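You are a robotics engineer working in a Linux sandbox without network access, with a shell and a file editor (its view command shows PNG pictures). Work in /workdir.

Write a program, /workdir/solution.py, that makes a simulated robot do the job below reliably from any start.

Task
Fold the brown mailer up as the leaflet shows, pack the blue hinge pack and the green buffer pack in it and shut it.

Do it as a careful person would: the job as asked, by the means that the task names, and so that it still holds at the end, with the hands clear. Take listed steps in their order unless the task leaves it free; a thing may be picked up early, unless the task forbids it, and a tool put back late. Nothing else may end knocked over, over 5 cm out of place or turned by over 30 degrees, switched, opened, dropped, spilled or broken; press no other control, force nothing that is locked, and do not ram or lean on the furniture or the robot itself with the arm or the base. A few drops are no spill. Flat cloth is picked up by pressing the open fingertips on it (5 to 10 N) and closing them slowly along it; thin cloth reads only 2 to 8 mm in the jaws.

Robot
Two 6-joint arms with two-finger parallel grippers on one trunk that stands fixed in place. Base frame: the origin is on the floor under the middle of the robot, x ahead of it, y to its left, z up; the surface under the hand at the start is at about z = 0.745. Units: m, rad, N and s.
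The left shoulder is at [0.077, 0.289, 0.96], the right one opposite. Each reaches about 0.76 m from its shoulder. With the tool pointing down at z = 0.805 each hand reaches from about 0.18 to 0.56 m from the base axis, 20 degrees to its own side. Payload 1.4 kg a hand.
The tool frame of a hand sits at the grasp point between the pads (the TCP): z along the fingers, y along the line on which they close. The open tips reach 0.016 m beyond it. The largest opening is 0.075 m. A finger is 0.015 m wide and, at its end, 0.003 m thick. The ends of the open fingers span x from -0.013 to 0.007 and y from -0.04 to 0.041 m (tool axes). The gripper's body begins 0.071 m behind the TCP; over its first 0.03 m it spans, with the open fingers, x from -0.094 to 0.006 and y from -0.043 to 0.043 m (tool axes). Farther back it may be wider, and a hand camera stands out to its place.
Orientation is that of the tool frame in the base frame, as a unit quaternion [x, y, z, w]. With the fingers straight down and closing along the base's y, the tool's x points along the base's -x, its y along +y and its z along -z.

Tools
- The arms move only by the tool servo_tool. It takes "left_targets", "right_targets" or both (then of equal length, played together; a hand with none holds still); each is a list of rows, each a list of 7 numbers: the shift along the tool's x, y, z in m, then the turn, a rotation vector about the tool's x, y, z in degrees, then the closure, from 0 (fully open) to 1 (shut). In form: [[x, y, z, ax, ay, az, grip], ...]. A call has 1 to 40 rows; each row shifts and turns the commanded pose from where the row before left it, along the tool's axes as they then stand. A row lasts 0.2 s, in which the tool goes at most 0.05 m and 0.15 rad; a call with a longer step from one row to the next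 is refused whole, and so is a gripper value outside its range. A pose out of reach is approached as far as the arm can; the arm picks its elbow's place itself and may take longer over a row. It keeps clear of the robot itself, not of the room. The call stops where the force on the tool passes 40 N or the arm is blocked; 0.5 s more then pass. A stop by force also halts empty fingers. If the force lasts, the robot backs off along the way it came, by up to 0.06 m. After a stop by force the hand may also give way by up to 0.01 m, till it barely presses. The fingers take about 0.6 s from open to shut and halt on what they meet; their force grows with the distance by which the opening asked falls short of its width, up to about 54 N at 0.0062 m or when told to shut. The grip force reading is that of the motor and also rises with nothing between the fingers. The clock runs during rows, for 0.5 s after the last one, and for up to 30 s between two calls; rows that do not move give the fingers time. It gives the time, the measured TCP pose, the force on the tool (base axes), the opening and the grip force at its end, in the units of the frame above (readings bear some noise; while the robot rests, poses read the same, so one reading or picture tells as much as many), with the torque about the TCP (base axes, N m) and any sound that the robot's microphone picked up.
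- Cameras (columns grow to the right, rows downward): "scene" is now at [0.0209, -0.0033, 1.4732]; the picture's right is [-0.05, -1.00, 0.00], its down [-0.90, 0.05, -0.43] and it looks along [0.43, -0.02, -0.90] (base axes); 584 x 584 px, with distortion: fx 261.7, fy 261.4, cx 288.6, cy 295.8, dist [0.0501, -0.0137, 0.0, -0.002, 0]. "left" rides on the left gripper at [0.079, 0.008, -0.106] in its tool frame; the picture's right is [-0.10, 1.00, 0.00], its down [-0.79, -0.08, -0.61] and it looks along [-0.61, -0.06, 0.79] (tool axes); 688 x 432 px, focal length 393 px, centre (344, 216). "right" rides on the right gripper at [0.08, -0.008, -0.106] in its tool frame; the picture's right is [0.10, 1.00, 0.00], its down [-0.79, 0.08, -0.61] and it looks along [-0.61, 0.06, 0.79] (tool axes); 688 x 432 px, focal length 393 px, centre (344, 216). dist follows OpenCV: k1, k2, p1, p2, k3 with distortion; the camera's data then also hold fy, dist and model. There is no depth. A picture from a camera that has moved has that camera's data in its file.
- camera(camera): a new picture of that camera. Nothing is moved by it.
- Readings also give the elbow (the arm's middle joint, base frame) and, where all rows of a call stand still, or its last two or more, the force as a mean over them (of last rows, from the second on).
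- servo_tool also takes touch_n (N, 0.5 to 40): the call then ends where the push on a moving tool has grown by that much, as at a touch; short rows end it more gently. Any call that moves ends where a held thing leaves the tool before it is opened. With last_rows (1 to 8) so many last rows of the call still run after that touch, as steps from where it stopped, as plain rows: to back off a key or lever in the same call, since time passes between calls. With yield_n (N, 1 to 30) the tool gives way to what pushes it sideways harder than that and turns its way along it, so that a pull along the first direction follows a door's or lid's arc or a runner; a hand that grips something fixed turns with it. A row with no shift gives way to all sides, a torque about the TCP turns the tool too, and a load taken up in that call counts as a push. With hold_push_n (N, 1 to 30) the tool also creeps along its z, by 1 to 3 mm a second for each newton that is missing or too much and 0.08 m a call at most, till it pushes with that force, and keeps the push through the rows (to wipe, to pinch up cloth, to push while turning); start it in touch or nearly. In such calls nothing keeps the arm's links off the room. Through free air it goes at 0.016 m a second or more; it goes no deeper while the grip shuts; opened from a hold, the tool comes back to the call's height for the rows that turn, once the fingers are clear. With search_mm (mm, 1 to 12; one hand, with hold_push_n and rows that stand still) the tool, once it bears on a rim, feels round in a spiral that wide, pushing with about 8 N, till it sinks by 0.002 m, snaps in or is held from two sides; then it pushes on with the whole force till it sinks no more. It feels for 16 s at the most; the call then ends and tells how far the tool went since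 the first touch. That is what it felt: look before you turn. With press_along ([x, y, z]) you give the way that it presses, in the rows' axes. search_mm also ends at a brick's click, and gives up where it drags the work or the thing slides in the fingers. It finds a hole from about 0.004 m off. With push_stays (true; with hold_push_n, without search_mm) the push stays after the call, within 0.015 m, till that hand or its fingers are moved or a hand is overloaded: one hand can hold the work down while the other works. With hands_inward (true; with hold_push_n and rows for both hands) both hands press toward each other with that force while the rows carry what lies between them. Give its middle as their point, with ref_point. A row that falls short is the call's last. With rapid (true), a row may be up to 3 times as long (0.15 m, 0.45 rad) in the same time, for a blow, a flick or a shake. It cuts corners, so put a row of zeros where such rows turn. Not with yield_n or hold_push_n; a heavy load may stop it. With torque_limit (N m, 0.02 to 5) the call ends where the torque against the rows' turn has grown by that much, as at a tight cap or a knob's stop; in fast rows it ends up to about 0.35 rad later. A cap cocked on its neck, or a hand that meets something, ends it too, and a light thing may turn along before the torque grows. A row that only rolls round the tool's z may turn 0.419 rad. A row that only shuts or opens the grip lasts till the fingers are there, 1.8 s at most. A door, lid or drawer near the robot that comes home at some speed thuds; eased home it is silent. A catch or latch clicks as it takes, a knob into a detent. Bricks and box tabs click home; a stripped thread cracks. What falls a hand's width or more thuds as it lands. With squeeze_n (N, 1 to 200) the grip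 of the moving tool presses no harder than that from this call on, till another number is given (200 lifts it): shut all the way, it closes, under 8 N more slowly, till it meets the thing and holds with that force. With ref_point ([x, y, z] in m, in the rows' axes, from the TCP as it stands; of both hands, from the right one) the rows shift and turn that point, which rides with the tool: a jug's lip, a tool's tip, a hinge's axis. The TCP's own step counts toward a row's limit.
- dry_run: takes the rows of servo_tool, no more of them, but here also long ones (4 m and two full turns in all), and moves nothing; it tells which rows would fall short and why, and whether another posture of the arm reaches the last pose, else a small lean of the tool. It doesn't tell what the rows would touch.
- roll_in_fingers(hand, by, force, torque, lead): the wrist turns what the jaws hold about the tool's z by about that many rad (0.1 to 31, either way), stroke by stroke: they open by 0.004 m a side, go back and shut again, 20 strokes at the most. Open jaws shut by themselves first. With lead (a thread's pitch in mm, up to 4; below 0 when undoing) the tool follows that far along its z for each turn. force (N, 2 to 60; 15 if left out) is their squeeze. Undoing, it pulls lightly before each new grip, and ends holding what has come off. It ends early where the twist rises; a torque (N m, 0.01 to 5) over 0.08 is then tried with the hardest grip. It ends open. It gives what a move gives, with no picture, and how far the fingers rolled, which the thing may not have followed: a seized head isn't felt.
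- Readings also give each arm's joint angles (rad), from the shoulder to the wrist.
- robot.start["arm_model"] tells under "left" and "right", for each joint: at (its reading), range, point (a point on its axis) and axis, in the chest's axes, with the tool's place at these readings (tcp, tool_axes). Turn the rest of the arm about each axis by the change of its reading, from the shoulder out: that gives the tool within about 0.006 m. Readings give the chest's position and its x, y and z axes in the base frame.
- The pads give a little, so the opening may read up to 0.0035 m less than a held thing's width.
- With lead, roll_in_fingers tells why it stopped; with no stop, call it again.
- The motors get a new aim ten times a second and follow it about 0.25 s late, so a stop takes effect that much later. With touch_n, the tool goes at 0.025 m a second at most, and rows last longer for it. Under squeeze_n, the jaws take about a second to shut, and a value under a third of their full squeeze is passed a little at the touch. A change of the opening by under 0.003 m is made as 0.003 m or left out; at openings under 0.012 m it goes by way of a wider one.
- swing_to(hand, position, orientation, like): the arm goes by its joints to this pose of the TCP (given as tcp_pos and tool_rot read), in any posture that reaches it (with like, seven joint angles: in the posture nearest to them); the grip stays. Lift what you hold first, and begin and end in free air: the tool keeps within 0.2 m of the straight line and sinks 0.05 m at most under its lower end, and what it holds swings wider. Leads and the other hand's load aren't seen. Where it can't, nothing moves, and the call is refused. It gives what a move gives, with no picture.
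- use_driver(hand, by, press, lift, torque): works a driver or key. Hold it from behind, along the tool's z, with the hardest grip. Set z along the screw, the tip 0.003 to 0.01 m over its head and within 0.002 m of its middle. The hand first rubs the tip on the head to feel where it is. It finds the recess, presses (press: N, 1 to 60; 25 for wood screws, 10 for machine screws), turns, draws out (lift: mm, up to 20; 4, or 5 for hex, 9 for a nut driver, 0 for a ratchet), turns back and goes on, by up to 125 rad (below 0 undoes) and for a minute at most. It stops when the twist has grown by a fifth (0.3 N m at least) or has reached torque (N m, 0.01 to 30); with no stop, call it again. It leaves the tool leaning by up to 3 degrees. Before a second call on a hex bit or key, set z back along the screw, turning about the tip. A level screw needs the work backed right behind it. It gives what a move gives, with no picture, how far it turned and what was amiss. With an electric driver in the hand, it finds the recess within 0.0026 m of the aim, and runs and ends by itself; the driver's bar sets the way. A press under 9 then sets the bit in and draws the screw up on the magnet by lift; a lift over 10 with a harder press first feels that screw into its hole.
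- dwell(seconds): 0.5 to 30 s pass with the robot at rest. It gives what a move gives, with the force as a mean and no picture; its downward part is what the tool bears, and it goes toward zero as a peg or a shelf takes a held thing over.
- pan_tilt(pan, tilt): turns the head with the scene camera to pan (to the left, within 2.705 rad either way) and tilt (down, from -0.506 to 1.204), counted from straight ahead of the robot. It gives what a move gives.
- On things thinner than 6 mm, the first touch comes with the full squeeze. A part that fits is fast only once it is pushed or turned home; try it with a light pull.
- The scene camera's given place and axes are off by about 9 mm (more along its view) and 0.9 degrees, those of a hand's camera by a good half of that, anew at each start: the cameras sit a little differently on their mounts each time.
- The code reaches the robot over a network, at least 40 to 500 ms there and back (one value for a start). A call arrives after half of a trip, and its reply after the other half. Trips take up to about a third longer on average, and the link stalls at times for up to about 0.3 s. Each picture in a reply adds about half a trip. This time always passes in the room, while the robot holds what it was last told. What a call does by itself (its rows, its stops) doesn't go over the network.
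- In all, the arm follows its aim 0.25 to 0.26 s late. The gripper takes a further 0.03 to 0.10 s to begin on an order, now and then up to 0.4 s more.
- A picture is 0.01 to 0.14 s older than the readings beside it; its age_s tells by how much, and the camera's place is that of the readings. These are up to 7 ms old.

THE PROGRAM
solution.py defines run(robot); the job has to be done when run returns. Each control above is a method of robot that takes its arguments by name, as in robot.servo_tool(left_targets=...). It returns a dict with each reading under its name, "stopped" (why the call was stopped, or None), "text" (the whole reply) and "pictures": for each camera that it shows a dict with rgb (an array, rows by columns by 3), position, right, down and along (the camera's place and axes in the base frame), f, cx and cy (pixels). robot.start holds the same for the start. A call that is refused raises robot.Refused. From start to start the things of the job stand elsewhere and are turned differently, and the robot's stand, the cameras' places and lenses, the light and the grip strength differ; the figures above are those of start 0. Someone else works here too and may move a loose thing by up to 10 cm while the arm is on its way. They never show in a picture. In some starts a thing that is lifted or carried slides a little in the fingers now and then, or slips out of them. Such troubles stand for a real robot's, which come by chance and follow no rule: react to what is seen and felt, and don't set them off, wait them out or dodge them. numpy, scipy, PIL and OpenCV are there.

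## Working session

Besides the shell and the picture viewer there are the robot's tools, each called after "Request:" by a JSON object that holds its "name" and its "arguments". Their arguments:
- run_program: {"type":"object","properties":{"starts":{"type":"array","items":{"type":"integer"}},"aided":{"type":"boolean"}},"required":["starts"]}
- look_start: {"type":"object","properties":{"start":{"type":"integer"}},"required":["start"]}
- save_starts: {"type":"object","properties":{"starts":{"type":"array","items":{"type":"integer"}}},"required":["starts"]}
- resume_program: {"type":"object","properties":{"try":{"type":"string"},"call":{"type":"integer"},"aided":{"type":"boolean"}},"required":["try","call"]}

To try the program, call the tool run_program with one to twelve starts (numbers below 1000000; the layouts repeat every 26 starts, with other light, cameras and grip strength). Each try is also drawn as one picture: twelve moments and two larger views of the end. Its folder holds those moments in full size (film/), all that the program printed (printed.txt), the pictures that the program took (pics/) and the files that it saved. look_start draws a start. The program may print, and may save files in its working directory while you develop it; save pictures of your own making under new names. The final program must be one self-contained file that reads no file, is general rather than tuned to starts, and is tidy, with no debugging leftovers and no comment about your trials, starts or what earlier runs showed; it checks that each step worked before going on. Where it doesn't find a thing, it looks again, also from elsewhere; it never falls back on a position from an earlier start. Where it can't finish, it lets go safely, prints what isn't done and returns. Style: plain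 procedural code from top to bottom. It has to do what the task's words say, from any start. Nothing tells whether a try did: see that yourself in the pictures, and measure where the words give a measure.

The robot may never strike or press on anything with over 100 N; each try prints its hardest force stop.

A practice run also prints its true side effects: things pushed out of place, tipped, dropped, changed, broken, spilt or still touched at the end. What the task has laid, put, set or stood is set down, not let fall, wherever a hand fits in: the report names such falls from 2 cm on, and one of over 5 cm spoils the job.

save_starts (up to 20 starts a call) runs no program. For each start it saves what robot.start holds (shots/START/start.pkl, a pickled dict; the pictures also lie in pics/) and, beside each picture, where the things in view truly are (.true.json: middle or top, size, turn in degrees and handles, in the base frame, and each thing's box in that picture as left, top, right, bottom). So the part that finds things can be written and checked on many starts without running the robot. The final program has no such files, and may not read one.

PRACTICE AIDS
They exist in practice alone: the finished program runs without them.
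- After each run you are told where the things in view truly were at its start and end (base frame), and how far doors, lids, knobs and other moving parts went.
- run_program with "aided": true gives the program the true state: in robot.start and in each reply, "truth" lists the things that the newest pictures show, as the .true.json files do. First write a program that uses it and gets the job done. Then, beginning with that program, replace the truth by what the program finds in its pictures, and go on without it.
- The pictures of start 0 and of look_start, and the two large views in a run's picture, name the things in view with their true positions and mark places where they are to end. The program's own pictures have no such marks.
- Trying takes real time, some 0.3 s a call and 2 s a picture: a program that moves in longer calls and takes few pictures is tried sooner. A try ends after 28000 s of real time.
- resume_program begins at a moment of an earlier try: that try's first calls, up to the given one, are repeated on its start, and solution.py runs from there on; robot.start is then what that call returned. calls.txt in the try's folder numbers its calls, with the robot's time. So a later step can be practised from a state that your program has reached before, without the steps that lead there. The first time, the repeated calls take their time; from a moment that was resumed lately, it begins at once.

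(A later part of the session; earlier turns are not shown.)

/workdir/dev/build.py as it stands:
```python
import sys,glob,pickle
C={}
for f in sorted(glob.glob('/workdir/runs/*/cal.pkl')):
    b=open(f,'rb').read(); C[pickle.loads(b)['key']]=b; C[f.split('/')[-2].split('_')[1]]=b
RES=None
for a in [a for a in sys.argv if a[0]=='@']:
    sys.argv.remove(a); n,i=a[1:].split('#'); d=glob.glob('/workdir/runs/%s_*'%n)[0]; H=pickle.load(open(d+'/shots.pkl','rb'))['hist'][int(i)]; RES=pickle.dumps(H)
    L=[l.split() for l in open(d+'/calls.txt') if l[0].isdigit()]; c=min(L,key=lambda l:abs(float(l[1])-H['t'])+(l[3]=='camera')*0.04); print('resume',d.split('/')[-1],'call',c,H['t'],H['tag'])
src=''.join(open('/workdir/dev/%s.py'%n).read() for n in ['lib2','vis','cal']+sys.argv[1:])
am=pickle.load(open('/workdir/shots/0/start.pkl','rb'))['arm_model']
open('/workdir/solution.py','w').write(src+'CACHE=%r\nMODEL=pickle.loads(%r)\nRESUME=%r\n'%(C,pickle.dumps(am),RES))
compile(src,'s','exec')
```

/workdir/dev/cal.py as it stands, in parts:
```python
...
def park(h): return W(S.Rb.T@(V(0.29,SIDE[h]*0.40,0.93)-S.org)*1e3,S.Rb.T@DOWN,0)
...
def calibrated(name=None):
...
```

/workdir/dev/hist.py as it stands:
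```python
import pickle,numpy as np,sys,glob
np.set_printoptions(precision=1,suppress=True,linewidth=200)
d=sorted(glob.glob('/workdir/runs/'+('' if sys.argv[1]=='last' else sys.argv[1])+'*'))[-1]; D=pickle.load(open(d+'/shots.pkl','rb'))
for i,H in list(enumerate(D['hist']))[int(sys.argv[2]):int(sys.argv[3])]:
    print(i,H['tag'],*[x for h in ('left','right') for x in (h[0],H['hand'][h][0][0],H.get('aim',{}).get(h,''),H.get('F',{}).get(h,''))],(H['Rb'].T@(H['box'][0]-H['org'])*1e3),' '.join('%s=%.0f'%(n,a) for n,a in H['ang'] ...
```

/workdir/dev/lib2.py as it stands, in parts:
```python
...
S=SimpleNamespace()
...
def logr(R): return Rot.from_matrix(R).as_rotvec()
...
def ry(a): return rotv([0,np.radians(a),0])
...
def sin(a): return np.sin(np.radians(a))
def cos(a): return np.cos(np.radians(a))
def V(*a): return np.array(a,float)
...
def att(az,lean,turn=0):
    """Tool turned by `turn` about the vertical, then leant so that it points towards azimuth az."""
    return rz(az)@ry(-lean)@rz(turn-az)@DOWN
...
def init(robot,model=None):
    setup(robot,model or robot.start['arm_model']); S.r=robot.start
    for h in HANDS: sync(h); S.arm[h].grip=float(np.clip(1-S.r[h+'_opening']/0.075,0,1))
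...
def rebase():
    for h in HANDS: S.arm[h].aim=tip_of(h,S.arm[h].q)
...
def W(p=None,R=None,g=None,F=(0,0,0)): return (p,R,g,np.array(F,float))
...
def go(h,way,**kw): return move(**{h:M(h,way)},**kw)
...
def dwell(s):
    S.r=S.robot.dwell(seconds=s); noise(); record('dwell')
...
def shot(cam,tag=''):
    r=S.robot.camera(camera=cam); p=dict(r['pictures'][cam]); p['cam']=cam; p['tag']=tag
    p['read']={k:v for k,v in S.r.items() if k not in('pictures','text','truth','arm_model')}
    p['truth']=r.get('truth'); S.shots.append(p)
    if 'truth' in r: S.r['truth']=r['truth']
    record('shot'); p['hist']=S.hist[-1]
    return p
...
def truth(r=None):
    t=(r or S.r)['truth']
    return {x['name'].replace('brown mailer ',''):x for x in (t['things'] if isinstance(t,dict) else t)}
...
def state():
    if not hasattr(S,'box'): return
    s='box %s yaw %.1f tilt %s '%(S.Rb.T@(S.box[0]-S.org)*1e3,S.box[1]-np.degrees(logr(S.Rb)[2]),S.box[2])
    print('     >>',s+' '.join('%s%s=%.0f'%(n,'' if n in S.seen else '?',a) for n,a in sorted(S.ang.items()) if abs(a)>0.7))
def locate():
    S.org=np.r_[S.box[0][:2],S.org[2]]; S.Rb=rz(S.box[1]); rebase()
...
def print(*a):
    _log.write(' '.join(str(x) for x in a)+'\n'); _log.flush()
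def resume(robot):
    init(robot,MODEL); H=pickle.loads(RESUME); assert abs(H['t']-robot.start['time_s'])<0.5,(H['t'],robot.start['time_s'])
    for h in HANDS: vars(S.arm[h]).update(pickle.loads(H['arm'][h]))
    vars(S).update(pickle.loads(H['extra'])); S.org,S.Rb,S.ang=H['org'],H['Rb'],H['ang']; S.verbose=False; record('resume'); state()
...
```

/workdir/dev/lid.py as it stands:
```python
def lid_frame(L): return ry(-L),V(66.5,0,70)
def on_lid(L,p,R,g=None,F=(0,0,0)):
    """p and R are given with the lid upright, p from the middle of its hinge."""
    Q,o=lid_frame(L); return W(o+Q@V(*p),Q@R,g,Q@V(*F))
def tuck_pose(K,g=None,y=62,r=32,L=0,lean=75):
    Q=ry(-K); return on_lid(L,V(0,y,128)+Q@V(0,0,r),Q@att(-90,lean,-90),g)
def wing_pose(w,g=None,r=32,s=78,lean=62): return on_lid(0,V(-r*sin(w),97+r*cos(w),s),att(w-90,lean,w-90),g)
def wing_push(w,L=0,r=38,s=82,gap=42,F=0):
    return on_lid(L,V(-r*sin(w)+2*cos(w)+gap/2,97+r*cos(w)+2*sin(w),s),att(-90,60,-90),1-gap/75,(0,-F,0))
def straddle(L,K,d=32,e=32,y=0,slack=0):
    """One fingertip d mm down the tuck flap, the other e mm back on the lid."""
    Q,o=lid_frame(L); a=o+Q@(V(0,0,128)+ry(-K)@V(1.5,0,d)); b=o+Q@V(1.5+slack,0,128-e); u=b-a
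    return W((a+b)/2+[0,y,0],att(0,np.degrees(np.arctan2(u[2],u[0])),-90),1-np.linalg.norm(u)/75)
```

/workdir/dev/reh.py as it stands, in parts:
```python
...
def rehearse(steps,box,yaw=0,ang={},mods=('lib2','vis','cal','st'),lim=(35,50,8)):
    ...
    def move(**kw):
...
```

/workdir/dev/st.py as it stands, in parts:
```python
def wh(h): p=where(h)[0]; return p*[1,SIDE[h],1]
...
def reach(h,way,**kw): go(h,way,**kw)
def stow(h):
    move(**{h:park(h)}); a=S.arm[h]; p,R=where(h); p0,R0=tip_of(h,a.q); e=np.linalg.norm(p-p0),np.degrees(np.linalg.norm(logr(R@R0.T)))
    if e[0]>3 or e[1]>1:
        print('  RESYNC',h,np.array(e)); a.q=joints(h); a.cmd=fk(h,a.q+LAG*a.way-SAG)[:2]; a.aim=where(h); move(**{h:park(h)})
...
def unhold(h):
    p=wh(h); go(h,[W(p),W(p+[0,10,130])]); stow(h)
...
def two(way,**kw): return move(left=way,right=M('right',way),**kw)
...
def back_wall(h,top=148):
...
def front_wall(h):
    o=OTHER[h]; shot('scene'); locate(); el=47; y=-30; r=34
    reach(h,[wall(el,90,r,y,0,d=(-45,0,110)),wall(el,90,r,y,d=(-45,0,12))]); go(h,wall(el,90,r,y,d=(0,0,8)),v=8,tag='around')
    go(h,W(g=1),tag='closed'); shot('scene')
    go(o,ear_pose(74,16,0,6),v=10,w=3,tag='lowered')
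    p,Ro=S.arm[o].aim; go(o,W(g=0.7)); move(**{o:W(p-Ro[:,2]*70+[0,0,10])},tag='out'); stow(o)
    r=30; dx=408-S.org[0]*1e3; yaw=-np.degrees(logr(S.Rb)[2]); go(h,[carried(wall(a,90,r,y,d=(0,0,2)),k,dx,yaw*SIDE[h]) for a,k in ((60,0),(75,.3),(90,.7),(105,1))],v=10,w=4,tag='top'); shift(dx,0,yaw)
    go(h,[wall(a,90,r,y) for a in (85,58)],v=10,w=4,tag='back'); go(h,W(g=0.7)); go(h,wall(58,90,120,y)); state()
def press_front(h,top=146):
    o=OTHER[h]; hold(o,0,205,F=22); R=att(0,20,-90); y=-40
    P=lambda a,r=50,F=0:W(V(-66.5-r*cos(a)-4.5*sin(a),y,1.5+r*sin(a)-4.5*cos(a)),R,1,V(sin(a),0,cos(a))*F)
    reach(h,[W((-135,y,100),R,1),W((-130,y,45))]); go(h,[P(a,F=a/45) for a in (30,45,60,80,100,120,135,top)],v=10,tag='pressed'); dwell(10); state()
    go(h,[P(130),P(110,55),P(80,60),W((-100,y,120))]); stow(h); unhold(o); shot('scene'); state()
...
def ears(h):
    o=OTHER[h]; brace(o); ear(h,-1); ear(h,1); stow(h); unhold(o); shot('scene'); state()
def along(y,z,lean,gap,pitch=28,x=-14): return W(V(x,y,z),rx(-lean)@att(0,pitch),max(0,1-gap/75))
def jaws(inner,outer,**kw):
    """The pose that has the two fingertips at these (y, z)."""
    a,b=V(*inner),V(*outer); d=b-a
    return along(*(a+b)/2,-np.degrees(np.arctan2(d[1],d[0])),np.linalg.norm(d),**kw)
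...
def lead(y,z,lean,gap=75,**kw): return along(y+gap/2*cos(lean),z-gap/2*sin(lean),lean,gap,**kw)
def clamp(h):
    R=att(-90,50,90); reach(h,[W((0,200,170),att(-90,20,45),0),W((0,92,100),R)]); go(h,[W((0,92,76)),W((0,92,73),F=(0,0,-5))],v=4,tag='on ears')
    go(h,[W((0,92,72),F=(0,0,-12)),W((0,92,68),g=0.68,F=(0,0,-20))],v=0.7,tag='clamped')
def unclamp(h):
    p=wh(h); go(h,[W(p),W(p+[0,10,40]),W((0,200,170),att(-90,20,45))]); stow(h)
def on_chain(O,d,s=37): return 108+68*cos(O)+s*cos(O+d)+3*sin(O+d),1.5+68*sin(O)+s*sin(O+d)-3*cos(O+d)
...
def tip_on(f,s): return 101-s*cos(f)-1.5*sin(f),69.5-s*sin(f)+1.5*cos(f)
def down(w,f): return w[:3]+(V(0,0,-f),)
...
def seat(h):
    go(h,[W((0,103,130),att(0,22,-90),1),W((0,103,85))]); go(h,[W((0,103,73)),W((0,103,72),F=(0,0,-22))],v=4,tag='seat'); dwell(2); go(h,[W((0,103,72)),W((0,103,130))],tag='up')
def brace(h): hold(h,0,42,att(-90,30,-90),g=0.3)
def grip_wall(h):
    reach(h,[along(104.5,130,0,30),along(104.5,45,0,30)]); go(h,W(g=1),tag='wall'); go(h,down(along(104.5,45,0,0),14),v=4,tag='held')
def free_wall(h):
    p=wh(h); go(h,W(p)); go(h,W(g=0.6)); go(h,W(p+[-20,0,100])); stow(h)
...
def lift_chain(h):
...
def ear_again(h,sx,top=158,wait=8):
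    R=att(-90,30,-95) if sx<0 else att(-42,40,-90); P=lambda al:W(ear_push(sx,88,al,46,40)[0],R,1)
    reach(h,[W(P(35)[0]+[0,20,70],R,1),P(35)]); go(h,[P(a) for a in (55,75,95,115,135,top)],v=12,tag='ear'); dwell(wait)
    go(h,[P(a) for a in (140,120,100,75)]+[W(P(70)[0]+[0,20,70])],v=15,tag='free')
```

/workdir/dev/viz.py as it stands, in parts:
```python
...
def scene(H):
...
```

```bash
cd /workdir; cat >> dev/lid.py <<'E'
def centre(h,x=420,y=0):
    grip_wall(h); w=along(104.5,45,0,0); go(h,w,v=4)
    S.org=V(x/1e3,y/1e3,S.org[2]); S.Rb=np.eye(3); rebase(); go(h,w,v=12,w=3,tag='centred'); free_wall(h); shot('scene'); locate()
def pack(h,name,y,width):
    shot('scene'); T=truth()[name]; c=S.Rb.T@(V(*T['centre'])-S.org)*1e3; az=(T['yaw']-np.degrees(logr(S.Rb)[2]))%180-90; R=att(az,28,az); c[2]=0
    move(**{h:[W(c+[0,0,110],R,0),W(c+[0,0,35])]}); move(**{h:W(c+[0,0,7])},v=10,tag='at pack'); move(**{h:W(g=1)},squeeze_n=12,tag='grip')
    R=att(0,28); move(**{h:[W(c+[0,0,100]),W((4,y,100),R),W((4,y,30))]},tag='over'); move(**{h:W((4,y,9))},v=5,tag='set')
    move(**{h:W(g=1-(width+9)/75)},squeeze_n=200); move(**{h:W((-15,y,130))}); stow(h)
    shot('scene'); T=truth().get(name); print(name,T and (S.Rb.T@(V(*T['centre'])-S.org)*1e3,T['yaw'],T['tilt']))
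def fold_tuck(h,top=118):
    reach(h,[tuck_pose(0,0.4,y=190),tuck_pose(0)]); go(h,W(g=1),tag='tuck')
    go(h,[tuck_pose(k,L=-k/6) for k in (20,40,60,80,100,top)],v=12,tag='folded'); dwell(3)
    go(h,[tuck_pose(k,L=l) for k,l in ((100,-12),(80,-4),(60,3))],v=12); go(h,W(g=0.5)); go(h,tuck_pose(60,y=200),tag='free'); stow(h)
def fold_wings(top=95):
    two([wing_pose(0,0.4,r=110),wing_pose(0)]); two(W(g=1),tag='wings')
    two([wing_pose(w) for w in (20,40,60,80,top)],v=12,tag='folded'); dwell(10)
    two([wing_pose(w) for w in (75,55)],v=12); two(W(g=0.6)); two(wing_pose(50,r=105),tag='free')
def enter_wings(top=56):
    p,R,g,_=wing_push(20); two([W(p+[-20,70,10],R,g),W(p+[0,40,0]),W(p+[0,5,0])])
    two([wing_push(w) for w in (40,60,80,100,115)],v=10,tag='pushed'); two(wing_push(115,gap=38))
    two([wing_push(112,L,gap=38) for L in (15,30,45,top)],v=10,w=4,tag='entered'); dwell(5)
    two(wing_push(80,top,gap=50),v=10,tag='eased'); two(W(wing_push(80,top,gap=50)[0]+[0,80,20]),tag='free'); stow('left'); stow('right')
def enter_tuck(h):
    shot('scene'); locate(); L=S.ang['Lid']+S.ang['B']-90; K=S.ang['Tuck']; print('L',L,'K',K)
    p,R,g,_=straddle(L,K); reach(h,[W(p+[0,0,60],R,g),W(p)])
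    go(h,[straddle(56,75),straddle(56,90),straddle(57,112)],v=6,w=4,tag='bent'); go(h,[straddle(64,110),straddle(72,108)],v=6,w=3,tag='in')
    go(h,straddle(72,70),v=6,tag='eased'); go(h,W(wh(h)+[-20,0,50]),tag='free')
def press_lid(h):
    go(h,[W((-45,0,150),att(0,20,-90),1),W((-45,0,115))]); go(h,[W((-50,0,73)),W((-50,0,71),F=(0,0,-15))],v=5,tag='pressed'); dwell(10)
    go(h,[W((-50,0,72)),W((-50,0,160))],tag='up'); stow(h); dwell(20); shot('scene'); state()
E
cat > dev/e15.py <<'E'
def main(robot):
    resume(robot); shot('scene'); locate(); centre('left'); pack('left','blue hinge pack',36,55); locate(); pack('right','green buffer pack',-38,50); locate()
    fold_tuck('left'); shot('scene'); locate(); state(); fold_wings(); shot('scene'); state(); enter_wings(); enter_tuck('left'); press_lid('left')
E
python3 - <<'E'
import sys; sys.path.insert(0,'/workdir/dev')
import reh
reh.rehearse("fold_tuck('left');fold_wings();enter_wings();S.ang.update(Lid=50,B=90,Tuck=60);enter_tuck('left');press_lid('left')",(420,0),mods=('lib2','vis','cal','st','lid'))
E
python3 dev/hist.py 045 55 70; python3 dev/build.py st lid e15 @045#-1
```

```text
(420, 0) fold_wings folded right [ 35. -94. 148.] plate 120 hands 39 table 118 ik 0 0
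(420, 0) reach  left [-34.   0. 138.] plate 142 hands 232 table 214 ik 1 11
55  l [-125.2  439.8  185.3] [-126.5  439.2  185.2] [-0.7, -1.1, 0.0] r [-122.8 -359.9  185.7] [-123.4 -360.8  185.2] [-1.8, -0.1, -0.9] [0. 0. 0.] lI=88 rfe=90 rbe=90 rO=90 lT=92 F=89 B=89 rT=90 lO=90 lfe=90 lbe=90 rI=90
56 shot l [-125.2  439.8  185.3] [-126.5  439.2  185.2] [-0.7, -1.1, 0.0] r [-122.8 -359.9  185.7] [-123.4 -360.8  185.2] [-1.8, -0.1, -0.9] [0. 0. 0.] lI=88 rfe=90 rbe=90 rO=90 lT=92 F=89 B=89 rT=90 lO=90 lfe=90 lbe=90 rI=90
resume 045_start2 call ['227', '597.4', 's', 'servo_tool'] 597.4 shot
```

Request:
{"name": "resume_program", "arguments": {"try": "045_start2", "call": 227, "aided": true}}

```text
start 2: the program ran to its end; ended at 803 s after 70 calls; force stops 0; side effects: none; picture: runs/046_start2/film.png
truly, at the start (base frame, m): brown mailer middle [0.375, -0.025, 0.746], turned -90.0 degrees; blue hinge pack middle [0.44, 0.312, 0.755], turned 83.0 degrees; brown mailer inside top [0.379, -0.025, 0.748], turned -90.0 degrees; green buffer pack middle [0.389, -0.379, 0.754], turned -79.0 degrees; brown mailer left front ear middle [0.276, 0.11, 0.746], turned to -0.0 degrees (shut 90.0, open 0.0); brown mailer right front ear middle [0.276, -0.16, 0.746], turned to -0.0 degrees (shut 90.0, open 0.0); brown mailer front wall middle [0.275, -0.025, 0.746], turned to 0.0 degrees (shut 90.0, open 0.0); brown mailer left outer wall middle [0.375, 0.117, 0.746], turned to 0.0 degrees (shut 90.0, open 0.0); brown mailer right outer wall middle [0.375, -0.167, 0.746], turned to 0.0 degrees (shut 90.0, open 0.0); brown mailer right wall top middle [0.375, -0.205, 0.746], turned to 0.0 degrees (shut 90.0, open 0.0); brown mailer left wall top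 middle [0.375, 0.155, 0.746], turned to 0.0 degrees (shut 90.0, open 0.0); brown mailer right inner wall middle [0.375, -0.242, 0.746], turned to 0.0 degrees (shut 90.0, open 0.0); brown mailer left inner wall middle [0.375, 0.192, 0.746], turned to 0.0 degrees (shut 90.0, open 0.0); brown mailer right back ear middle [0.474, -0.16, 0.746], turned to 0.0 degrees (shut 90.0, open 0.0); brown mailer left back ear middle [0.474, 0.11, 0.746], turned to 0.0 degrees (shut 90.0, open 0.0); brown mailer back wall middle [0.476, -0.025, 0.746], turned to -0.0 degrees (shut 90.0, open 0.0)
truly, at the end (base frame, m): brown mailer middle [0.462, 0.0, 0.746], turned -92.0 degrees; blue hinge pack middle [0.463, 0.039, 0.758], turned 88.0 degrees; brown mailer inside top [0.466, 0.0, 0.748], turned -92.0 degrees; green buffer pack middle [0.473, -0.038, 0.757], turned -92.0 degrees; brown mailer left lid wing middle [0.469, 0.098, 0.849], turned to 87.4 degrees (shut 90.0, open 0.0); brown mailer left front ear middle [0.429, 0.107, 0.78], turned to 89.6 degrees (shut 90.0, open 0.0); brown mailer left wall top middle [0.465, 0.105, 0.814], turned to 92.6 degrees (shut 90.0, open 0.0); brown mailer right lid wing middle [0.462, -0.098, 0.849], turned to 87.4 degrees (shut 90.0, open 0.0); brown mailer right front ear middle [0.422, -0.103, 0.78], turned to 89.6 degrees (shut 90.0, open 0.0); brown mailer right wall top middle [0.458, -0.105, 0.815], turned to 90.3 degrees (shut 90.0, open 0.0); brown mailer left outer wall middle [0.465, 0.109, 0.781], turned to 89.6 degrees (shut 90.0, open 0.0); brown mailer right outer wall middle [0.458, -0.108, 0.781], turned to 89.6 degrees (shut 90.0, open 0.0); brown mailer left inner wall middle [0.465, 0.102, 0.781], turned to 86.8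 degrees (shut 90.0, open 0.0); brown mailer right inner wall middle [0.458, -0.101, 0.781], turned to 89.1 degrees (shut 90.0, open 0.0); brown mailer left back ear middle [0.501, 0.104, 0.779], turned to 89.6 degrees (shut 90.0, open 0.0); brown mailer right back ear middle [0.494, -0.106, 0.779], turned to 89.6 degrees (shut 90.0, open 0.0)
truly, parts that move: brown mailer left front ear turns from 90 (shut) to 0 (open) degrees: -0 at the start, -0 to 90 on the way, 89.6 at the end; brown mailer right front ear turns from 90 (shut) to 0 (open) degrees: -0 at the start, -0 to 159.6 on the way, 89.6 at the end; brown mailer front wall turns from 90 (shut) to 0 (open) degrees: 0 at the start, 0 to 89.5 on the way, 89.5 at the end; brown mailer left outer wall turns from 90 (shut) to 0 (open) degrees: 0 at the start, 0 to 90.4 on the way, 89.6 at the end; brown mailer right outer wall turns from 90 (shut) to 0 (open) degrees: 0 at the start, 0 to 90.4 on the way, 89.6 at the end; brown mailer right wall top turns from 90 (shut) to 0 (open) degrees: 0 at the start, 0 to 96 on the way, 90.3 at the end; brown mailer left wall top turns from 90 (shut) to 0 (open) degrees: 0 at the start, 0 to 92.7 on the way, 92.6 at the end; brown mailer right inner wall turns from 90 (shut) to 0 (open) degrees: 0 at the start, 0 to 109.6 on the way, 89.1 at the end
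```

```bash
cd /workdir; dev/l.sh
```

```text
== /workdir/runs/046_start2
#3 wall t=603 l at [-16 104 44] err [-2 0 -1] 0 F [1 0 1] op 9 | box=0 -1 1 0 0
#4 held t=605 l at [-18 104 43] err [-4 0 -2] 1 F [1 -1 14] op 9
#6 centred t=608 l at [-17 105 45] err [-3 1 0] 0 F [1 0 -2] op 9 | box=-1 0 1 -0 0
#14 at pack t=620 l at [19 314 7] err [-2 -1 0] 0 F [1 0 0] op 72 | box=0 0 0 0 0
#15 grip t=622 l at [19 314 7] err [-2 -1 0] 0 F [-1 0 2] op 54
#16 over t=626 l at [-3 38 26] err [-7 2 -4] 1 F [0 0 0] op 54
#17 set t=628 l at [-1 37 12] err [-5 1 3] 1 F [-1 2 4] op 54
blue hinge pack (array([-4.9 34.7 13.2]) 89.0 0)
#24 at pack t=640 r at [-24 -339 7] err [-2 2 0] 0 F [2 0 1] op 75
#25 grip t=642 r at [-24 -338 7] err [-2 2 -0] 0 F [-1 0 1] op 49
#26 over t=647 r at [0 -37 30] err [-4 1 0] 1 F [1 0 0] op 49
#27 set t=649 r at [1 -36 12] err [-3 2 3] 1 F [0 -1 3] op 49
green buffer pack (array([6.4 -42.3 12.2]) -91.0 0)
 IK short left 0 [66.5 190. 230.] [0.2 3.2] [-6.7 39.1 70.5 86.3 15.7 -111.3]
#33 tuck t=664 l at [64 62 231] err [-2 0 1] 0 F [-1 -1 1] op 2
#34 folded t=669 l at [72 57 191] err [-6 -5 5] 2 F [-1 0 1] op 2 | Lid=3 Tuck=96 box=40 -4 1 -3 0
 IK short free left 0 [38.8 200. 214.] [0.2 3.7] [-10.8 12.1 131.9 -2.7 6.2 -116.3]
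#38 free t=678 l at [37 199 212] err [-2 -1 -2] 4 F [-2 -1 -0] op 37 | B=91 Lid=1 Tuck=52 box=38 2 0 1 0 | box=0 0 0 0 0
#42 wings t=692 l at [63 129 148] err [-3 0 0] 0 F [-1 0 -1] op 2
#42 wings t=692 r at [65 -125 149] err [-2 4 1] 0 F [1 -1 -0] op 2 | Lid=-1 box=0 0 1 0 0
#43 folded t=698 l at [35 95 150] err [0 1 2] 0 F [-2 2 0] op 2
#43 folded t=698 r at [34 -94 149] err [-1 0 1] 0 F [-1 -3 0] op 2 | box=1 -0 0 -1 0 lW=95 rW=93
#47 free t=713 l at [-14 163 152] err [0 -2 4] 0 F [2 0 0] op 30
#47 free t=713 r at [-14 -162 152] err [0 2 4] 1 F [1 1 0] op 30 | box=-0 -1 0 -1 0 lW=55 rW=53
#50 pushed t=720 l at [53 90 151] err [1 8 -1] 2 F [-4 2 0] op 42
#50 pushed t=720 r at [51 -87 151] err [-1 -4 -1] 1 F [-5 -2 -0] op 42 | Lid=-3 box=2 -1 0 -1 0 lW=104 rW=110
#52 entered t=725 l at [-2 91 111] err [9 7 10] 3 F [1 2 4] op 38
#52 entered t=725 r at [-4 -90 110] err [7 -5 8] 3 F [0 -2 3] op 38 | Lid=-1 box=-15 -1 0 -2 0 lW=107
#54 eased t=731 l at [-6 106 112] err [2 0 6] 2 F [2 0 -1] op 50
#54 eased t=731 r at [-7 -105 111] err [1 0 5] 1 F [2 1 -2] op 50 | box=-17 -1 0 -2 0 lW=85 rW=84
#55 free t=733 l at [-8 184 130] err [0 -2 4] 0 F [-1 -1 -1] op 50
#55 free t=733 r at [-6 -185 131] err [2 1 5] 1 F [-1 1 -1] op 50 | lW=80 rW=80
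L 22.099999999999994 K 52.2
 IK short left 0 [9.9 0. 239.1] [4.3 47.5] [32.2 48.9 31.5 86.3 62.4 -53.9]
 IK short left 1 [9.9 0. 179.1] [3.7 40.8] [33.1 56. 31.6 86.3 64.4 -56.6]
#60 bent t=755 l at [-35 0 123] err [-4 0 7] 0 F [0 -2 3] op 37 | Lid=59 Tuck=80 box=15 0 0 -0 0 lW=88 rW=88
#61 in t=757 l at [-44 -1 96] err [-3 -1 7] 0 F [0 -1 2] op 40 | Lid=73 Tuck=77 box=16 0 0 -0 0
#62 eased t=758 l at [-48 -2 99] err [2 -2 6] 1 F [-2 3 -0] op 54 | Lid=71 Tuck=56 box=17 0 0 -0 0
#63 free t=760 l at [-68 -2 153] err [0 0 4] 0 F [-2 3 0] op 54 | Lid=47 Tuck=54 box=16 0 0 -0 0
#65 pressed t=764 l at [-90 13 26] err [-40 13 -45] 11 F [0 -2 1] op 0 | Lid=59 Tuck=62 box=31 2 0 -0 0
#67 up t=777 l at [-52 -1 161] err [-2 -1 1] 0 F [0 0 -1] op 0 | Lid=40 Tuck=50 box=32 1 0 -0 0 | box=33 1 0 -0 0
```

View /workdir/runs/046_start2/film.png

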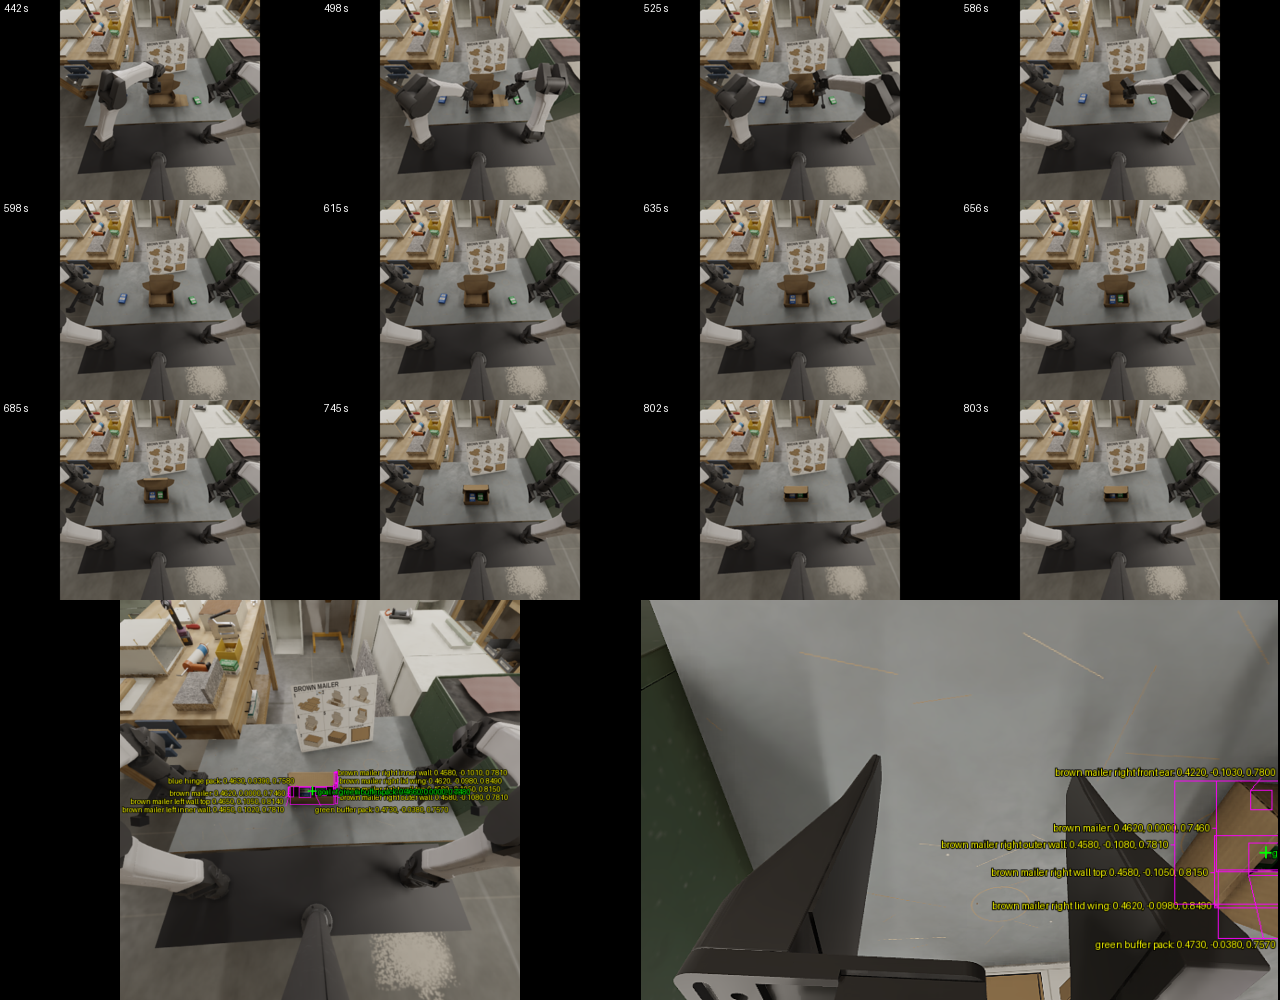

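```bash
cd /workdir; cat >> dev/lid.py <<'E'
def steady(h):
    w=lambda z:along(105.5,z,35,0,pitch=20,x=-25); reach(h,[along(150,140,35,0,pitch=20,x=-25),w(85)]); go(h,[w(73),down(w(72),22)],v=4,tag='steady')
def unsteady(h):
    p=wh(h); go(h,[W(p),W(p+[0,50,60])]); stow(h)
def push(w,F): return w[:3]+(V(*F),)
def enter_tuck(h):
    y=22; st=lambda L,K,F=0:push(straddle(L,K,d=36,y=y),(F,0,-F/3))
    p,R,g,_=st(56,66); reach(h,[W(p+[0,60,90],att(0,20,-90),g),W(p+[15,0,55],R),W(p+[12,0,30])]); go(h,W(p),v=6,tag='on')
    for w in (st(56,80,1),st(56,95,2.5),st(57,112,3.5)): go(h,w,v=6,w=4,tag='bent')
    for w in (st(64,110,3.5),st(73,108,3)): go(h,w,v=6,w=3,tag='in')
    go(h,straddle(73,70,y=y),v=6,tag='eased'); go(h,W(wh(h)+[-20,0,50]),tag='free')
E
cat > dev/e15.py <<'E'
def main(robot):
    resume(robot); shot('scene'); locate(); steady('right'); go('right',W(S.arm['right'].aim[0]*[1,-1,1]+[-55,0,0],F=(0,0,-5)),v=8,tag='drag'); unsteady('right'); shot('scene'); locate(); state()
    steady('right'); enter_tuck('left'); shot('scene'); state(); press_lid('left'); unsteady('right'); dwell(20); shot('scene'); state()
E
python3 - <<'E'
import sys; sys.path.insert(0,'/workdir/dev')
import reh
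reh.rehearse("steady('right');enter_tuck('left');press_lid('left')",(420,0),mods=('lib2','vis','cal','st','lid'))
reh.rehearse("steady('right');enter_tuck('left');press_lid('left')",(460,0),mods=('lib2','vis','cal','st','lid'))
E
python3 dev/build.py st lid e15 @046#-1
```

```text
(420, 0) enter_tuck bent left [-39.  22. 121.] plate 169 hands 49 table 196 ik 0 0
(420, 0) enter_tuck bent left [-35.  22. 118.] plate 163 hands 46 table 184 ik 0 0
(420, 0) enter_tuck bent left [-31.  22. 114.] plate 155 hands 45 table 167 ik 0 0
(420, 0) enter_tuck in left [-36.  22. 102.] plate 136 hands 41 table 146 ik 0 0
(420, 0) enter_tuck in left [-41.  22.  85.] plate 111 hands 40 table 118 ik 0 0
(420, 0) enter_tuck eased left [-51.  22.  91.] plate 121 hands 40 table 126 ik 0 0
(420, 0) enter_tuck free left [-71.  21. 141.] plate 135 hands 45 table 173 ik 0 0
(420, 0) press_lid  left [-45.   0. 115.] plate 155 hands 26 table 178 ik 0 0
(420, 0) press_lid pressed left [-50.   0.  71.] plate 136 hands 18 table 134 ik 0 0
(420, 0) press_lid up left [-50.   0. 160.] plate 136 hands 18 table 134 ik 0 0
(460, 0) reach  left [-30.  22. 154.] plate 144 hands 68 table 236 ik 0 3
(460, 0) enter_tuck bent left [-39.  22. 121.] plate 207 hands 49 table 196 ik 0 0
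(460, 0) enter_tuck bent left [-35.  22. 118.] plate 201 hands 46 table 184 ik 0 0
(460, 0) enter_tuck bent left [-31.  22. 114.] plate 192 hands 45 table 167 ik 0 0
(460, 0) enter_tuck in left [-36.  22. 102.] plate 174 hands 41 table 146 ik 0 0
(460, 0) enter_tuck in left [-41.  22.  85.] plate 141 hands 40 table 118 ik 0 0
(460, 0) enter_tuck eased left [-51.  22.  91.] plate 156 hands 40 table 126 ik 0 0
(460, 0) enter_tuck free left [-71.  21. 141.] plate 171 hands 45 table 173 ik 0 0
(460, 0) press_lid  left [-45.   0. 115.] plate 193 hands 26 table 178 ik 0 0
(460, 0) press_lid pressed left [-50.   0.  71.] plate 175 hands 18 table 134 ik 0 0
(460, 0) press_lid up left [-50.   0. 160.] plate 175 hands 18 table 134 ik 0 0
resume 046_start2 call ['296', '802.3', 's', 'dwell'] 802.3 shot
```

```bash
cd /workdir; sed -i 's/W((-45,0,150),att(0,20,-90),1),W((-45,0,115))\]); go(h,\[W((-50,0,73)),W((-50,0,71),F/W((-45,25,150),att(0,20,-90),1),W((-45,25,115))]); go(h,[W((-50,25,73)),W((-50,25,71),F/; s/W((-50,0,72)),W((-50,0,160))/W((-50,25,72)),W((-50,25,160))/' dev/lid.py
cat > dev/e15.py <<'E'
def main(robot):
    resume(robot); shot('scene'); locate()
    steady('right'); enter_tuck('left'); shot('scene'); state(); press_lid('left'); unsteady('right'); dwell(20); shot('scene'); state()
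E
python3 dev/build.py st lid e15 @046#-1
```

```text
resume 046_start2 call ['296', '802.3', 's', 'dwell'] 802.3 shot
```

Request:
{"name": "resume_program", "arguments": {"try": "046_start2", "call": 296, "aided": true}}

```text
start 2: the program ran to its end; ended at 897 s after 25 calls; force stops 0; side effects: none; picture: runs/047_start2/film.png
truly, at the start (base frame, m): brown mailer middle [0.375, -0.025, 0.746], turned -90.0 degrees; blue hinge pack middle [0.44, 0.312, 0.755], turned 83.0 degrees; brown mailer inside top [0.379, -0.025, 0.748], turned -90.0 degrees; green buffer pack middle [0.389, -0.379, 0.754], turned -79.0 degrees; brown mailer left front ear middle [0.276, 0.11, 0.746], turned to -0.0 degrees (shut 90.0, open 0.0); brown mailer right front ear middle [0.276, -0.16, 0.746], turned to -0.0 degrees (shut 90.0, open 0.0); brown mailer front wall middle [0.275, -0.025, 0.746], turned to 0.0 degrees (shut 90.0, open 0.0); brown mailer left outer wall middle [0.375, 0.117, 0.746], turned to 0.0 degrees (shut 90.0, open 0.0); brown mailer right outer wall middle [0.375, -0.167, 0.746], turned to 0.0 degrees (shut 90.0, open 0.0); brown mailer right wall top middle [0.375, -0.205, 0.746], turned to 0.0 degrees (shut 90.0, open 0.0); brown mailer left wall top middle [0.375, 0.155, 0.746], turned to 0.0 degrees (shut 90.0, open 0.0); brown mailer right inner wall middle [0.375, -0.242, 0.746], turned to 0.0 degrees (shut 90.0, open 0.0); brown mailer left inner wall middle [0.375, 0.192, 0.746], turned to 0.0 degrees (shut 90.0, open 0.0); brown mailer right back ear middle [0.474, -0.16, 0.746], turned to 0.0 degrees (shut 90.0, open 0.0); brown mailer left back ear middle [0.474, 0.11, 0.746], turned to 0.0 degrees (shut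 90.0, open 0.0); brown mailer back wall middle [0.476, -0.025, 0.746], turned to -0.0 degrees (shut 90.0, open 0.0)
truly, at the end (base frame, m): blue hinge pack middle [0.464, 0.04, 0.758], turned 88.0 degrees; brown mailer left wall top middle [0.466, 0.106, 0.814], turned to 92.5 degrees (shut 90.0, open 0.0); brown mailer right front ear middle [0.422, -0.103, 0.78], turned to 89.8 degrees (shut 90.0, open 0.0); brown mailer right wall top middle [0.459, -0.105, 0.815], turned to 90.4 degrees (shut 90.0, open 0.0); brown mailer left outer wall middle [0.466, 0.109, 0.781], turned to 89.6 degrees (shut 90.0, open 0.0); brown mailer left inner wall middle [0.466, 0.102, 0.781], turned to 86.9 degrees (shut 90.0, open 0.0); brown mailer left lid wing middle [0.466, 0.098, 0.787], turned to 89.1 degrees (shut 90.0, open 0.0); brown mailer right outer wall middle [0.458, -0.108, 0.781], turned to 89.6 degrees (shut 90.0, open 0.0); brown mailer right inner wall middle [0.459, -0.101, 0.781], turned to 89.0 degrees (shut 90.0, open 0.0); brown mailer right lid wing middle [0.459, -0.097, 0.787], turned to 89.1 degrees (shut 90.0, open 0.0); brown mailer front wall middle [0.395, 0.003, 0.78], turned to 89.4 degrees (shut 90.0, open 0.0)
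truly, parts that move: brown mailer left front ear turns from 90 (shut) to 0 (open) degrees: -0 at the start, -0 to -0 on the way, -0 at the end; brown mailer right front ear turns from 90 (shut) to 0 (open) degrees: -0 at the start, -0 to 90 on the way, 89.8 at the end; brown mailer front wall turns from 90 (shut) to 0 (open) degrees: 0 at the start, 0 to 89.5 on the way, 89.4 at the end; brown mailer left outer wall turns from 90 (shut) to 0 (open) degrees: 0 at the start, 0 to 89.6 on the way, 89.6 at the end; brown mailer right outer wall turns from 90 (shut) to 0 (open) degrees: 0 at the start, 0 to 90.4 on the way, 89.6 at the end; brown mailer right wall top turns from 90 (shut) to 0 (open) degrees: 0 at the start, 0 to 90.4 on the way, 90.4 at the end; brown mailer left wall top turns from 90 (shut) to 0 (open) degrees: 0 at the start, 0 to 92.6 on the way, 92.5 at the end; brown mailer right inner wall turns from 90 (shut) to 0 (open) degrees: 0 at the start, 0 to 89.6 on the way, 89 at the end
```

```bash
cd /workdir; dev/l.sh
```

```text
== /workdir/runs/047_start2
#3 steady t=809 r at [-34 -108 67] err [-9 -2 -5] 2 F [-2 0 24] op 0 | box=0 0 0 -0 0
 IK short left 1 [-26.6 22. 179.3] [0.4 4.] [40.8 53.3 35.8 86.3 90.1 -55.8]
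#5 on t=817 l at [-47 22 132] err [-5 0 8] 1 F [3 -2 2] op 60 | Lid=53 Tuck=62 rW=89
#6 bent t=818 l at [-44 23 125] err [-5 1 4] 1 F [1 -3 2] op 54 | Lid=56 Tuck=73
#7 bent t=819 l at [-39 23 124] err [-4 1 6] 1 F [-1 -3 2] op 49 | Tuck=86
#8 bent t=820 l at [-36 24 117] err [-5 2 3] 1 F [-2 -2 2] op 40 | Lid=61 Tuck=102
#9 in t=822 l at [-40 24 105] err [-4 2 3] 1 F [-3 -1 1] op 43 | Lid=68 lW=89
#10 in t=823 l at [-44 23 90] err [-4 1 4] 1 F [-4 -1 3] op 43 | Lid=76
#11 eased t=825 l at [-51 21 93] err [-1 -1 2] 0 F [-2 2 0] op 55 | Tuck=99
#12 free t=826 l at [-72 20 146] err [-1 -1 3] 0 F [-1 1 -1] op 55 | B=89
#15 pressed t=831 l at [-57 26 67] err [-7 0 -4] 2 F [1 -1 14] op 0 | B=91 Lid=91 Tuck=88
#17 up t=844 l at [-51 25 162] err [-1 0 2] 0 F [0 2 -1] op 0
 RESYNC right [4.2 1.1]
```

```bash
cd /workdir; tail -3 runs/047_start2/log.txt; python3 - <<'E'
import cv2,glob,numpy as np
f=sorted(glob.glob('/workdir/runs/047_start2/pics/*scene.png'))
cv2.imwrite('/tmp/m.png',np.hstack([cv2.resize(cv2.imread(x)[200:340,220:380],None,fx=3,fy=3,interpolation=cv2.INTER_CUBIC) for x in (f[1],f[2],f[-1])]))
E
```

```text
     >> box [0. 0. 0.] yaw -0.0 tilt 0 B=91 F=89 Lid=91 Tuck=88 lI=87 lO=90 lT=92 lW=89 lbe?=90 lfe?=90 rI=89 rO=90 rT=90 rW=89 rbe?=90 rfe=90
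  RESYNC right [4.2 1.1]
     >> box [0. 0. 0.] yaw -0.0 tilt 0 B?=91 F=89 Lid?=91 Tuck=88 lI=87 lO=90 lT=92 lW=89 lbe?=90 lfe?=90 rI=89 rO=90 rT=90 rW=89 rbe?=90 rfe=90
```

View /tmp/m.png

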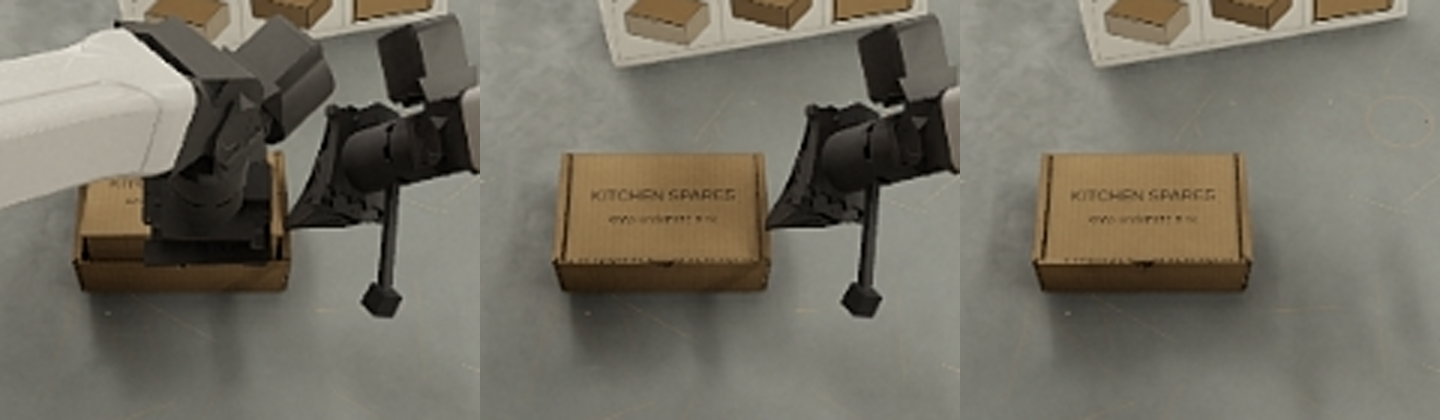

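```bash
cd /workdir; python3 - <<'E'
import re
def defs(s): return re.split(r'(?m)^(?=def |[A-Z]+=)',s)
def put(path,new,drop=()):
    P=defs(open(path).read()); N=[p for p in defs(new) if p]
    name=lambda p:re.match(r'(?:def )?(\w*)',p)[1]
    out={}
    for p in P+N:
        if p and name(p) not in drop: out[name(p)]=p
    open(path,'w').write(''.join(out.values()))
open('dev/put.py','w').write('''import re,sys
def defs(s): return re.split(r'(?m)^(?=def |[A-Z_]+=)',s)
name=lambda p:re.match(r'(?:def )?(\\w*)',p)[1]
path='/workdir/dev/%s.py'%sys.argv[1]; out={}
for p in defs(open(path).read())+defs(sys.stdin.read()):
    if p and name(p) not in sys.argv[2:]: out[name(p)]=p
open(path,'w').write(''.join(out.values()))
''')
E
python3 dev/put.py st <<'E'
def roll_up(h):
    go(h,[lead(270,50,52,0),lead(262,18,52,0),lead(235,25,54,0),lead(*on_chain(20,15),56,0)],tag='under')
    go(h,[lead(*on_chain(40,20),58,20),lead(*on_chain(60,22),60,45),lead(*on_chain(80,25),62,62),jaws((86,99),(116,45)),jaws((71,83),(111,42))],v=10,w=4,tag='up')
def crease_top(h):
    go(h,jaws((67,72),(111,39)),v=10,w=4,tag='level'); go(h,[jaws((66,62),(111,36)),jaws((68,52),(111,32))],v=10,w=4,tag='roll'); dwell(10); state()
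def roll_down(h):
    go(h,[jaws(tip_on(32,50),(111,25)),jaws(tip_on(45,56),(111,18)),jaws(tip_on(60,56),(111,15)),jaws(tip_on(72,56),(111,14))],v=8,w=3,tag='roll')
    for w in [jaws(tip_on(80,56),(109.5,12)),along(103,14,0,10)]: go(h,w,v=8,w=3,tag='roll')
    go(h,W(g=1),tag='pinch'); go(h,along(104.5,14,-6,0),v=4,w=2,tag='upright'); dwell(5)
    go(h,W(g=0.6),tag='open'); go(h,W(wh(h)+[-10,0,100]))
def see(): shot('scene'); locate(); state()
def first_side(h):
    o=OTHER[h]; brace(o); lift_chain(h); roll_up(h); unhold(o); state(); clamp(o); crease_top(h); unclamp(o); roll_down(h); stow(h); see(); seat(h); stow(h); see()
def second_side(h):
    o=OTHER[h]; grip_wall(o); ear_again(h,-1); ear_again(h,1); lift_chain(h); roll_up(h); crease_top(h); roll_down(h); stow(h); free_wall(o); see(); seat(h); stow(h); see()
E
python3 dev/put.py lid <<'E'
def fold_tuck(h,top=118):
    o=OTHER[h]; steady(o); reach(h,[tuck_pose(0,0.4,y=170),tuck_pose(0)]); go(h,W(g=1),tag='tuck')
    go(h,[tuck_pose(k,L=-k/7) for k in (20,40,60,80,100,top)],v=12,tag='folded'); dwell(10)
    go(h,[tuck_pose(k,L=l) for k,l in ((100,-10),(80,-4),(65,3))],v=12); go(h,W(g=0.5)); go(h,tuck_pose(65,y=170),tag='free'); stow(h); unsteady(o); see()
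def wing_push(w,L=0,r=34,s=92,gap=40,F=0):
    p,R,g,_=on_lid(L,V(-r*sin(w)+2*cos(w)+gap/2,97+r*cos(w)+2*sin(w),s),att(-90,60,-90),1-gap/75); return W(p,R,g,(0,0,-F))
def enter_wings(top=64):
    p,R,g,_=wing_push(20); two([W(p+[-20,70,10],R,g),W(p+[0,40,0]),W(p+[0,5,0])])
    two([wing_push(w) for w in (40,60,80,100,120)],v=10,tag='pushed'); two(wing_push(120,gap=35))
    two([wing_push(116,L,gap=35,F=L/20) for L in (15,30,45,top)],v=10,w=4,tag='entered'); dwell(15); shot('scene'); state()
    two(wing_push(80,top,gap=46),v=10,tag='eased'); two(W(wing_push(80,top)[0]+[0,80,20]),tag='free'); stow('left'); stow('right'); see()
def on_tuck(L,K,pitch,gap,y,d=36):
    Q,o=lid_frame(L); R=att(0,pitch,-90); return W(o+Q@(V(0,0,128)+ry(-K)@V(1.5,0,d))+R[:,1]*gap/2+[0,y,0],R,1-gap/75)
def enter_tuck(h):
    y=22; st=lambda L,K,F=0:push(straddle(L,K,d=36,y=y),(F,0,-F/3))
    p,R,g,_=on_tuck(20,60,18,58,y); reach(h,[W(p+[-20,60,30],att(0,30,-90),g),W(p+[0,0,12],R)]); go(h,[on_tuck(L,62,a,58,y) for L,a in ((30,15),(42,10),(52,8))],v=8,tag='on')
    for w in (st(54,82,1.5),st(54,100,3),st(55,120,4.5)): go(h,w,v=6,w=4,tag='bent')
    for w in (st(62,118,4.5),st(69,114,4)): go(h,w,v=6,w=3,tag='in')
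    go(h,straddle(69,70,y=y),v=6,tag='eased'); go(h,W(wh(h)+[-20,0,50]),tag='free')
def press_lid(h):
    go(h,[W((-45,25,160),att(0,20,-90),1),W((-45,25,125))]); go(h,[W((-50,25,73)),W((-50,25,71),F=(0,0,-12))],v=5,tag='pressed'); dwell(20)
    go(h,[W((-50,25,72)),W((-50,25,160))],tag='up'); stow(h)
def shut():
    fold_tuck('left'); fold_wings(); enter_wings(); steady('right'); enter_tuck('left'); press_lid('left'); unsteady('right'); see()
E
cat > dev/e16.py <<'E'
def main(robot):
    init(robot); calibrated(); move(left=park('left'),right=park('right'))
    h='left' if S.org[1]<0 else 'right'; o=OTHER[h]
    back_wall(h); front_wall(o); stow(o); see(); press_front(o)
    locate(); ears('left'); locate(); ears('right'); locate()
    h='left' if S.org[1]<0 else 'right'; o=OTHER[h]
    first_side(h); second_side(o); centre(h)
    pack('left','blue hinge pack',36,55); locate(); pack('right','green buffer pack',-38,50); locate(); shut()
E
python3 - <<'E'
import sys; sys.path.insert(0,'/workdir/dev')
import reh
reh.rehearse("shut()",(420,0),mods=('lib2','vis','cal','st','lid'))
E
python3 dev/build.py st lid e16
```

```text
(420, 0) fold_wings folded right [ 35. -94. 148.] plate 120 hands 39 table 118 ik 0 0
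(420, 0) enter_tuck bent left [-37.  22. 124.] plate 173 hands 50 table 200 ik 0 0
(420, 0) enter_tuck bent left [-32.  22. 121.] plate 167 hands 46 table 186 ik 0 0
(420, 0) enter_tuck bent left [-27.  22. 117.] plate 155 hands 44 table 166 ik 0 0
(420, 0) enter_tuck in left [-33.  22. 105.] plate 136 hands 41 table 146 ik 0 0
(420, 0) enter_tuck in left [-38.  22.  93.] plate 120 hands 40 table 126 ik 0 0
(420, 0) enter_tuck eased left [-49.  22.  99.] plate 127 hands 40 table 134 ik 0 0
(420, 0) enter_tuck free left [-70.  21. 149.] plate 144 hands 50 table 186 ik 0 0
(420, 0) press_lid pressed left [-50.  25.  71.] plate 136 hands 43 table 134 ik 0 0
(420, 0) press_lid up left [-50.  25. 160.] plate 136 hands 44 table 134 ik 0 0
```

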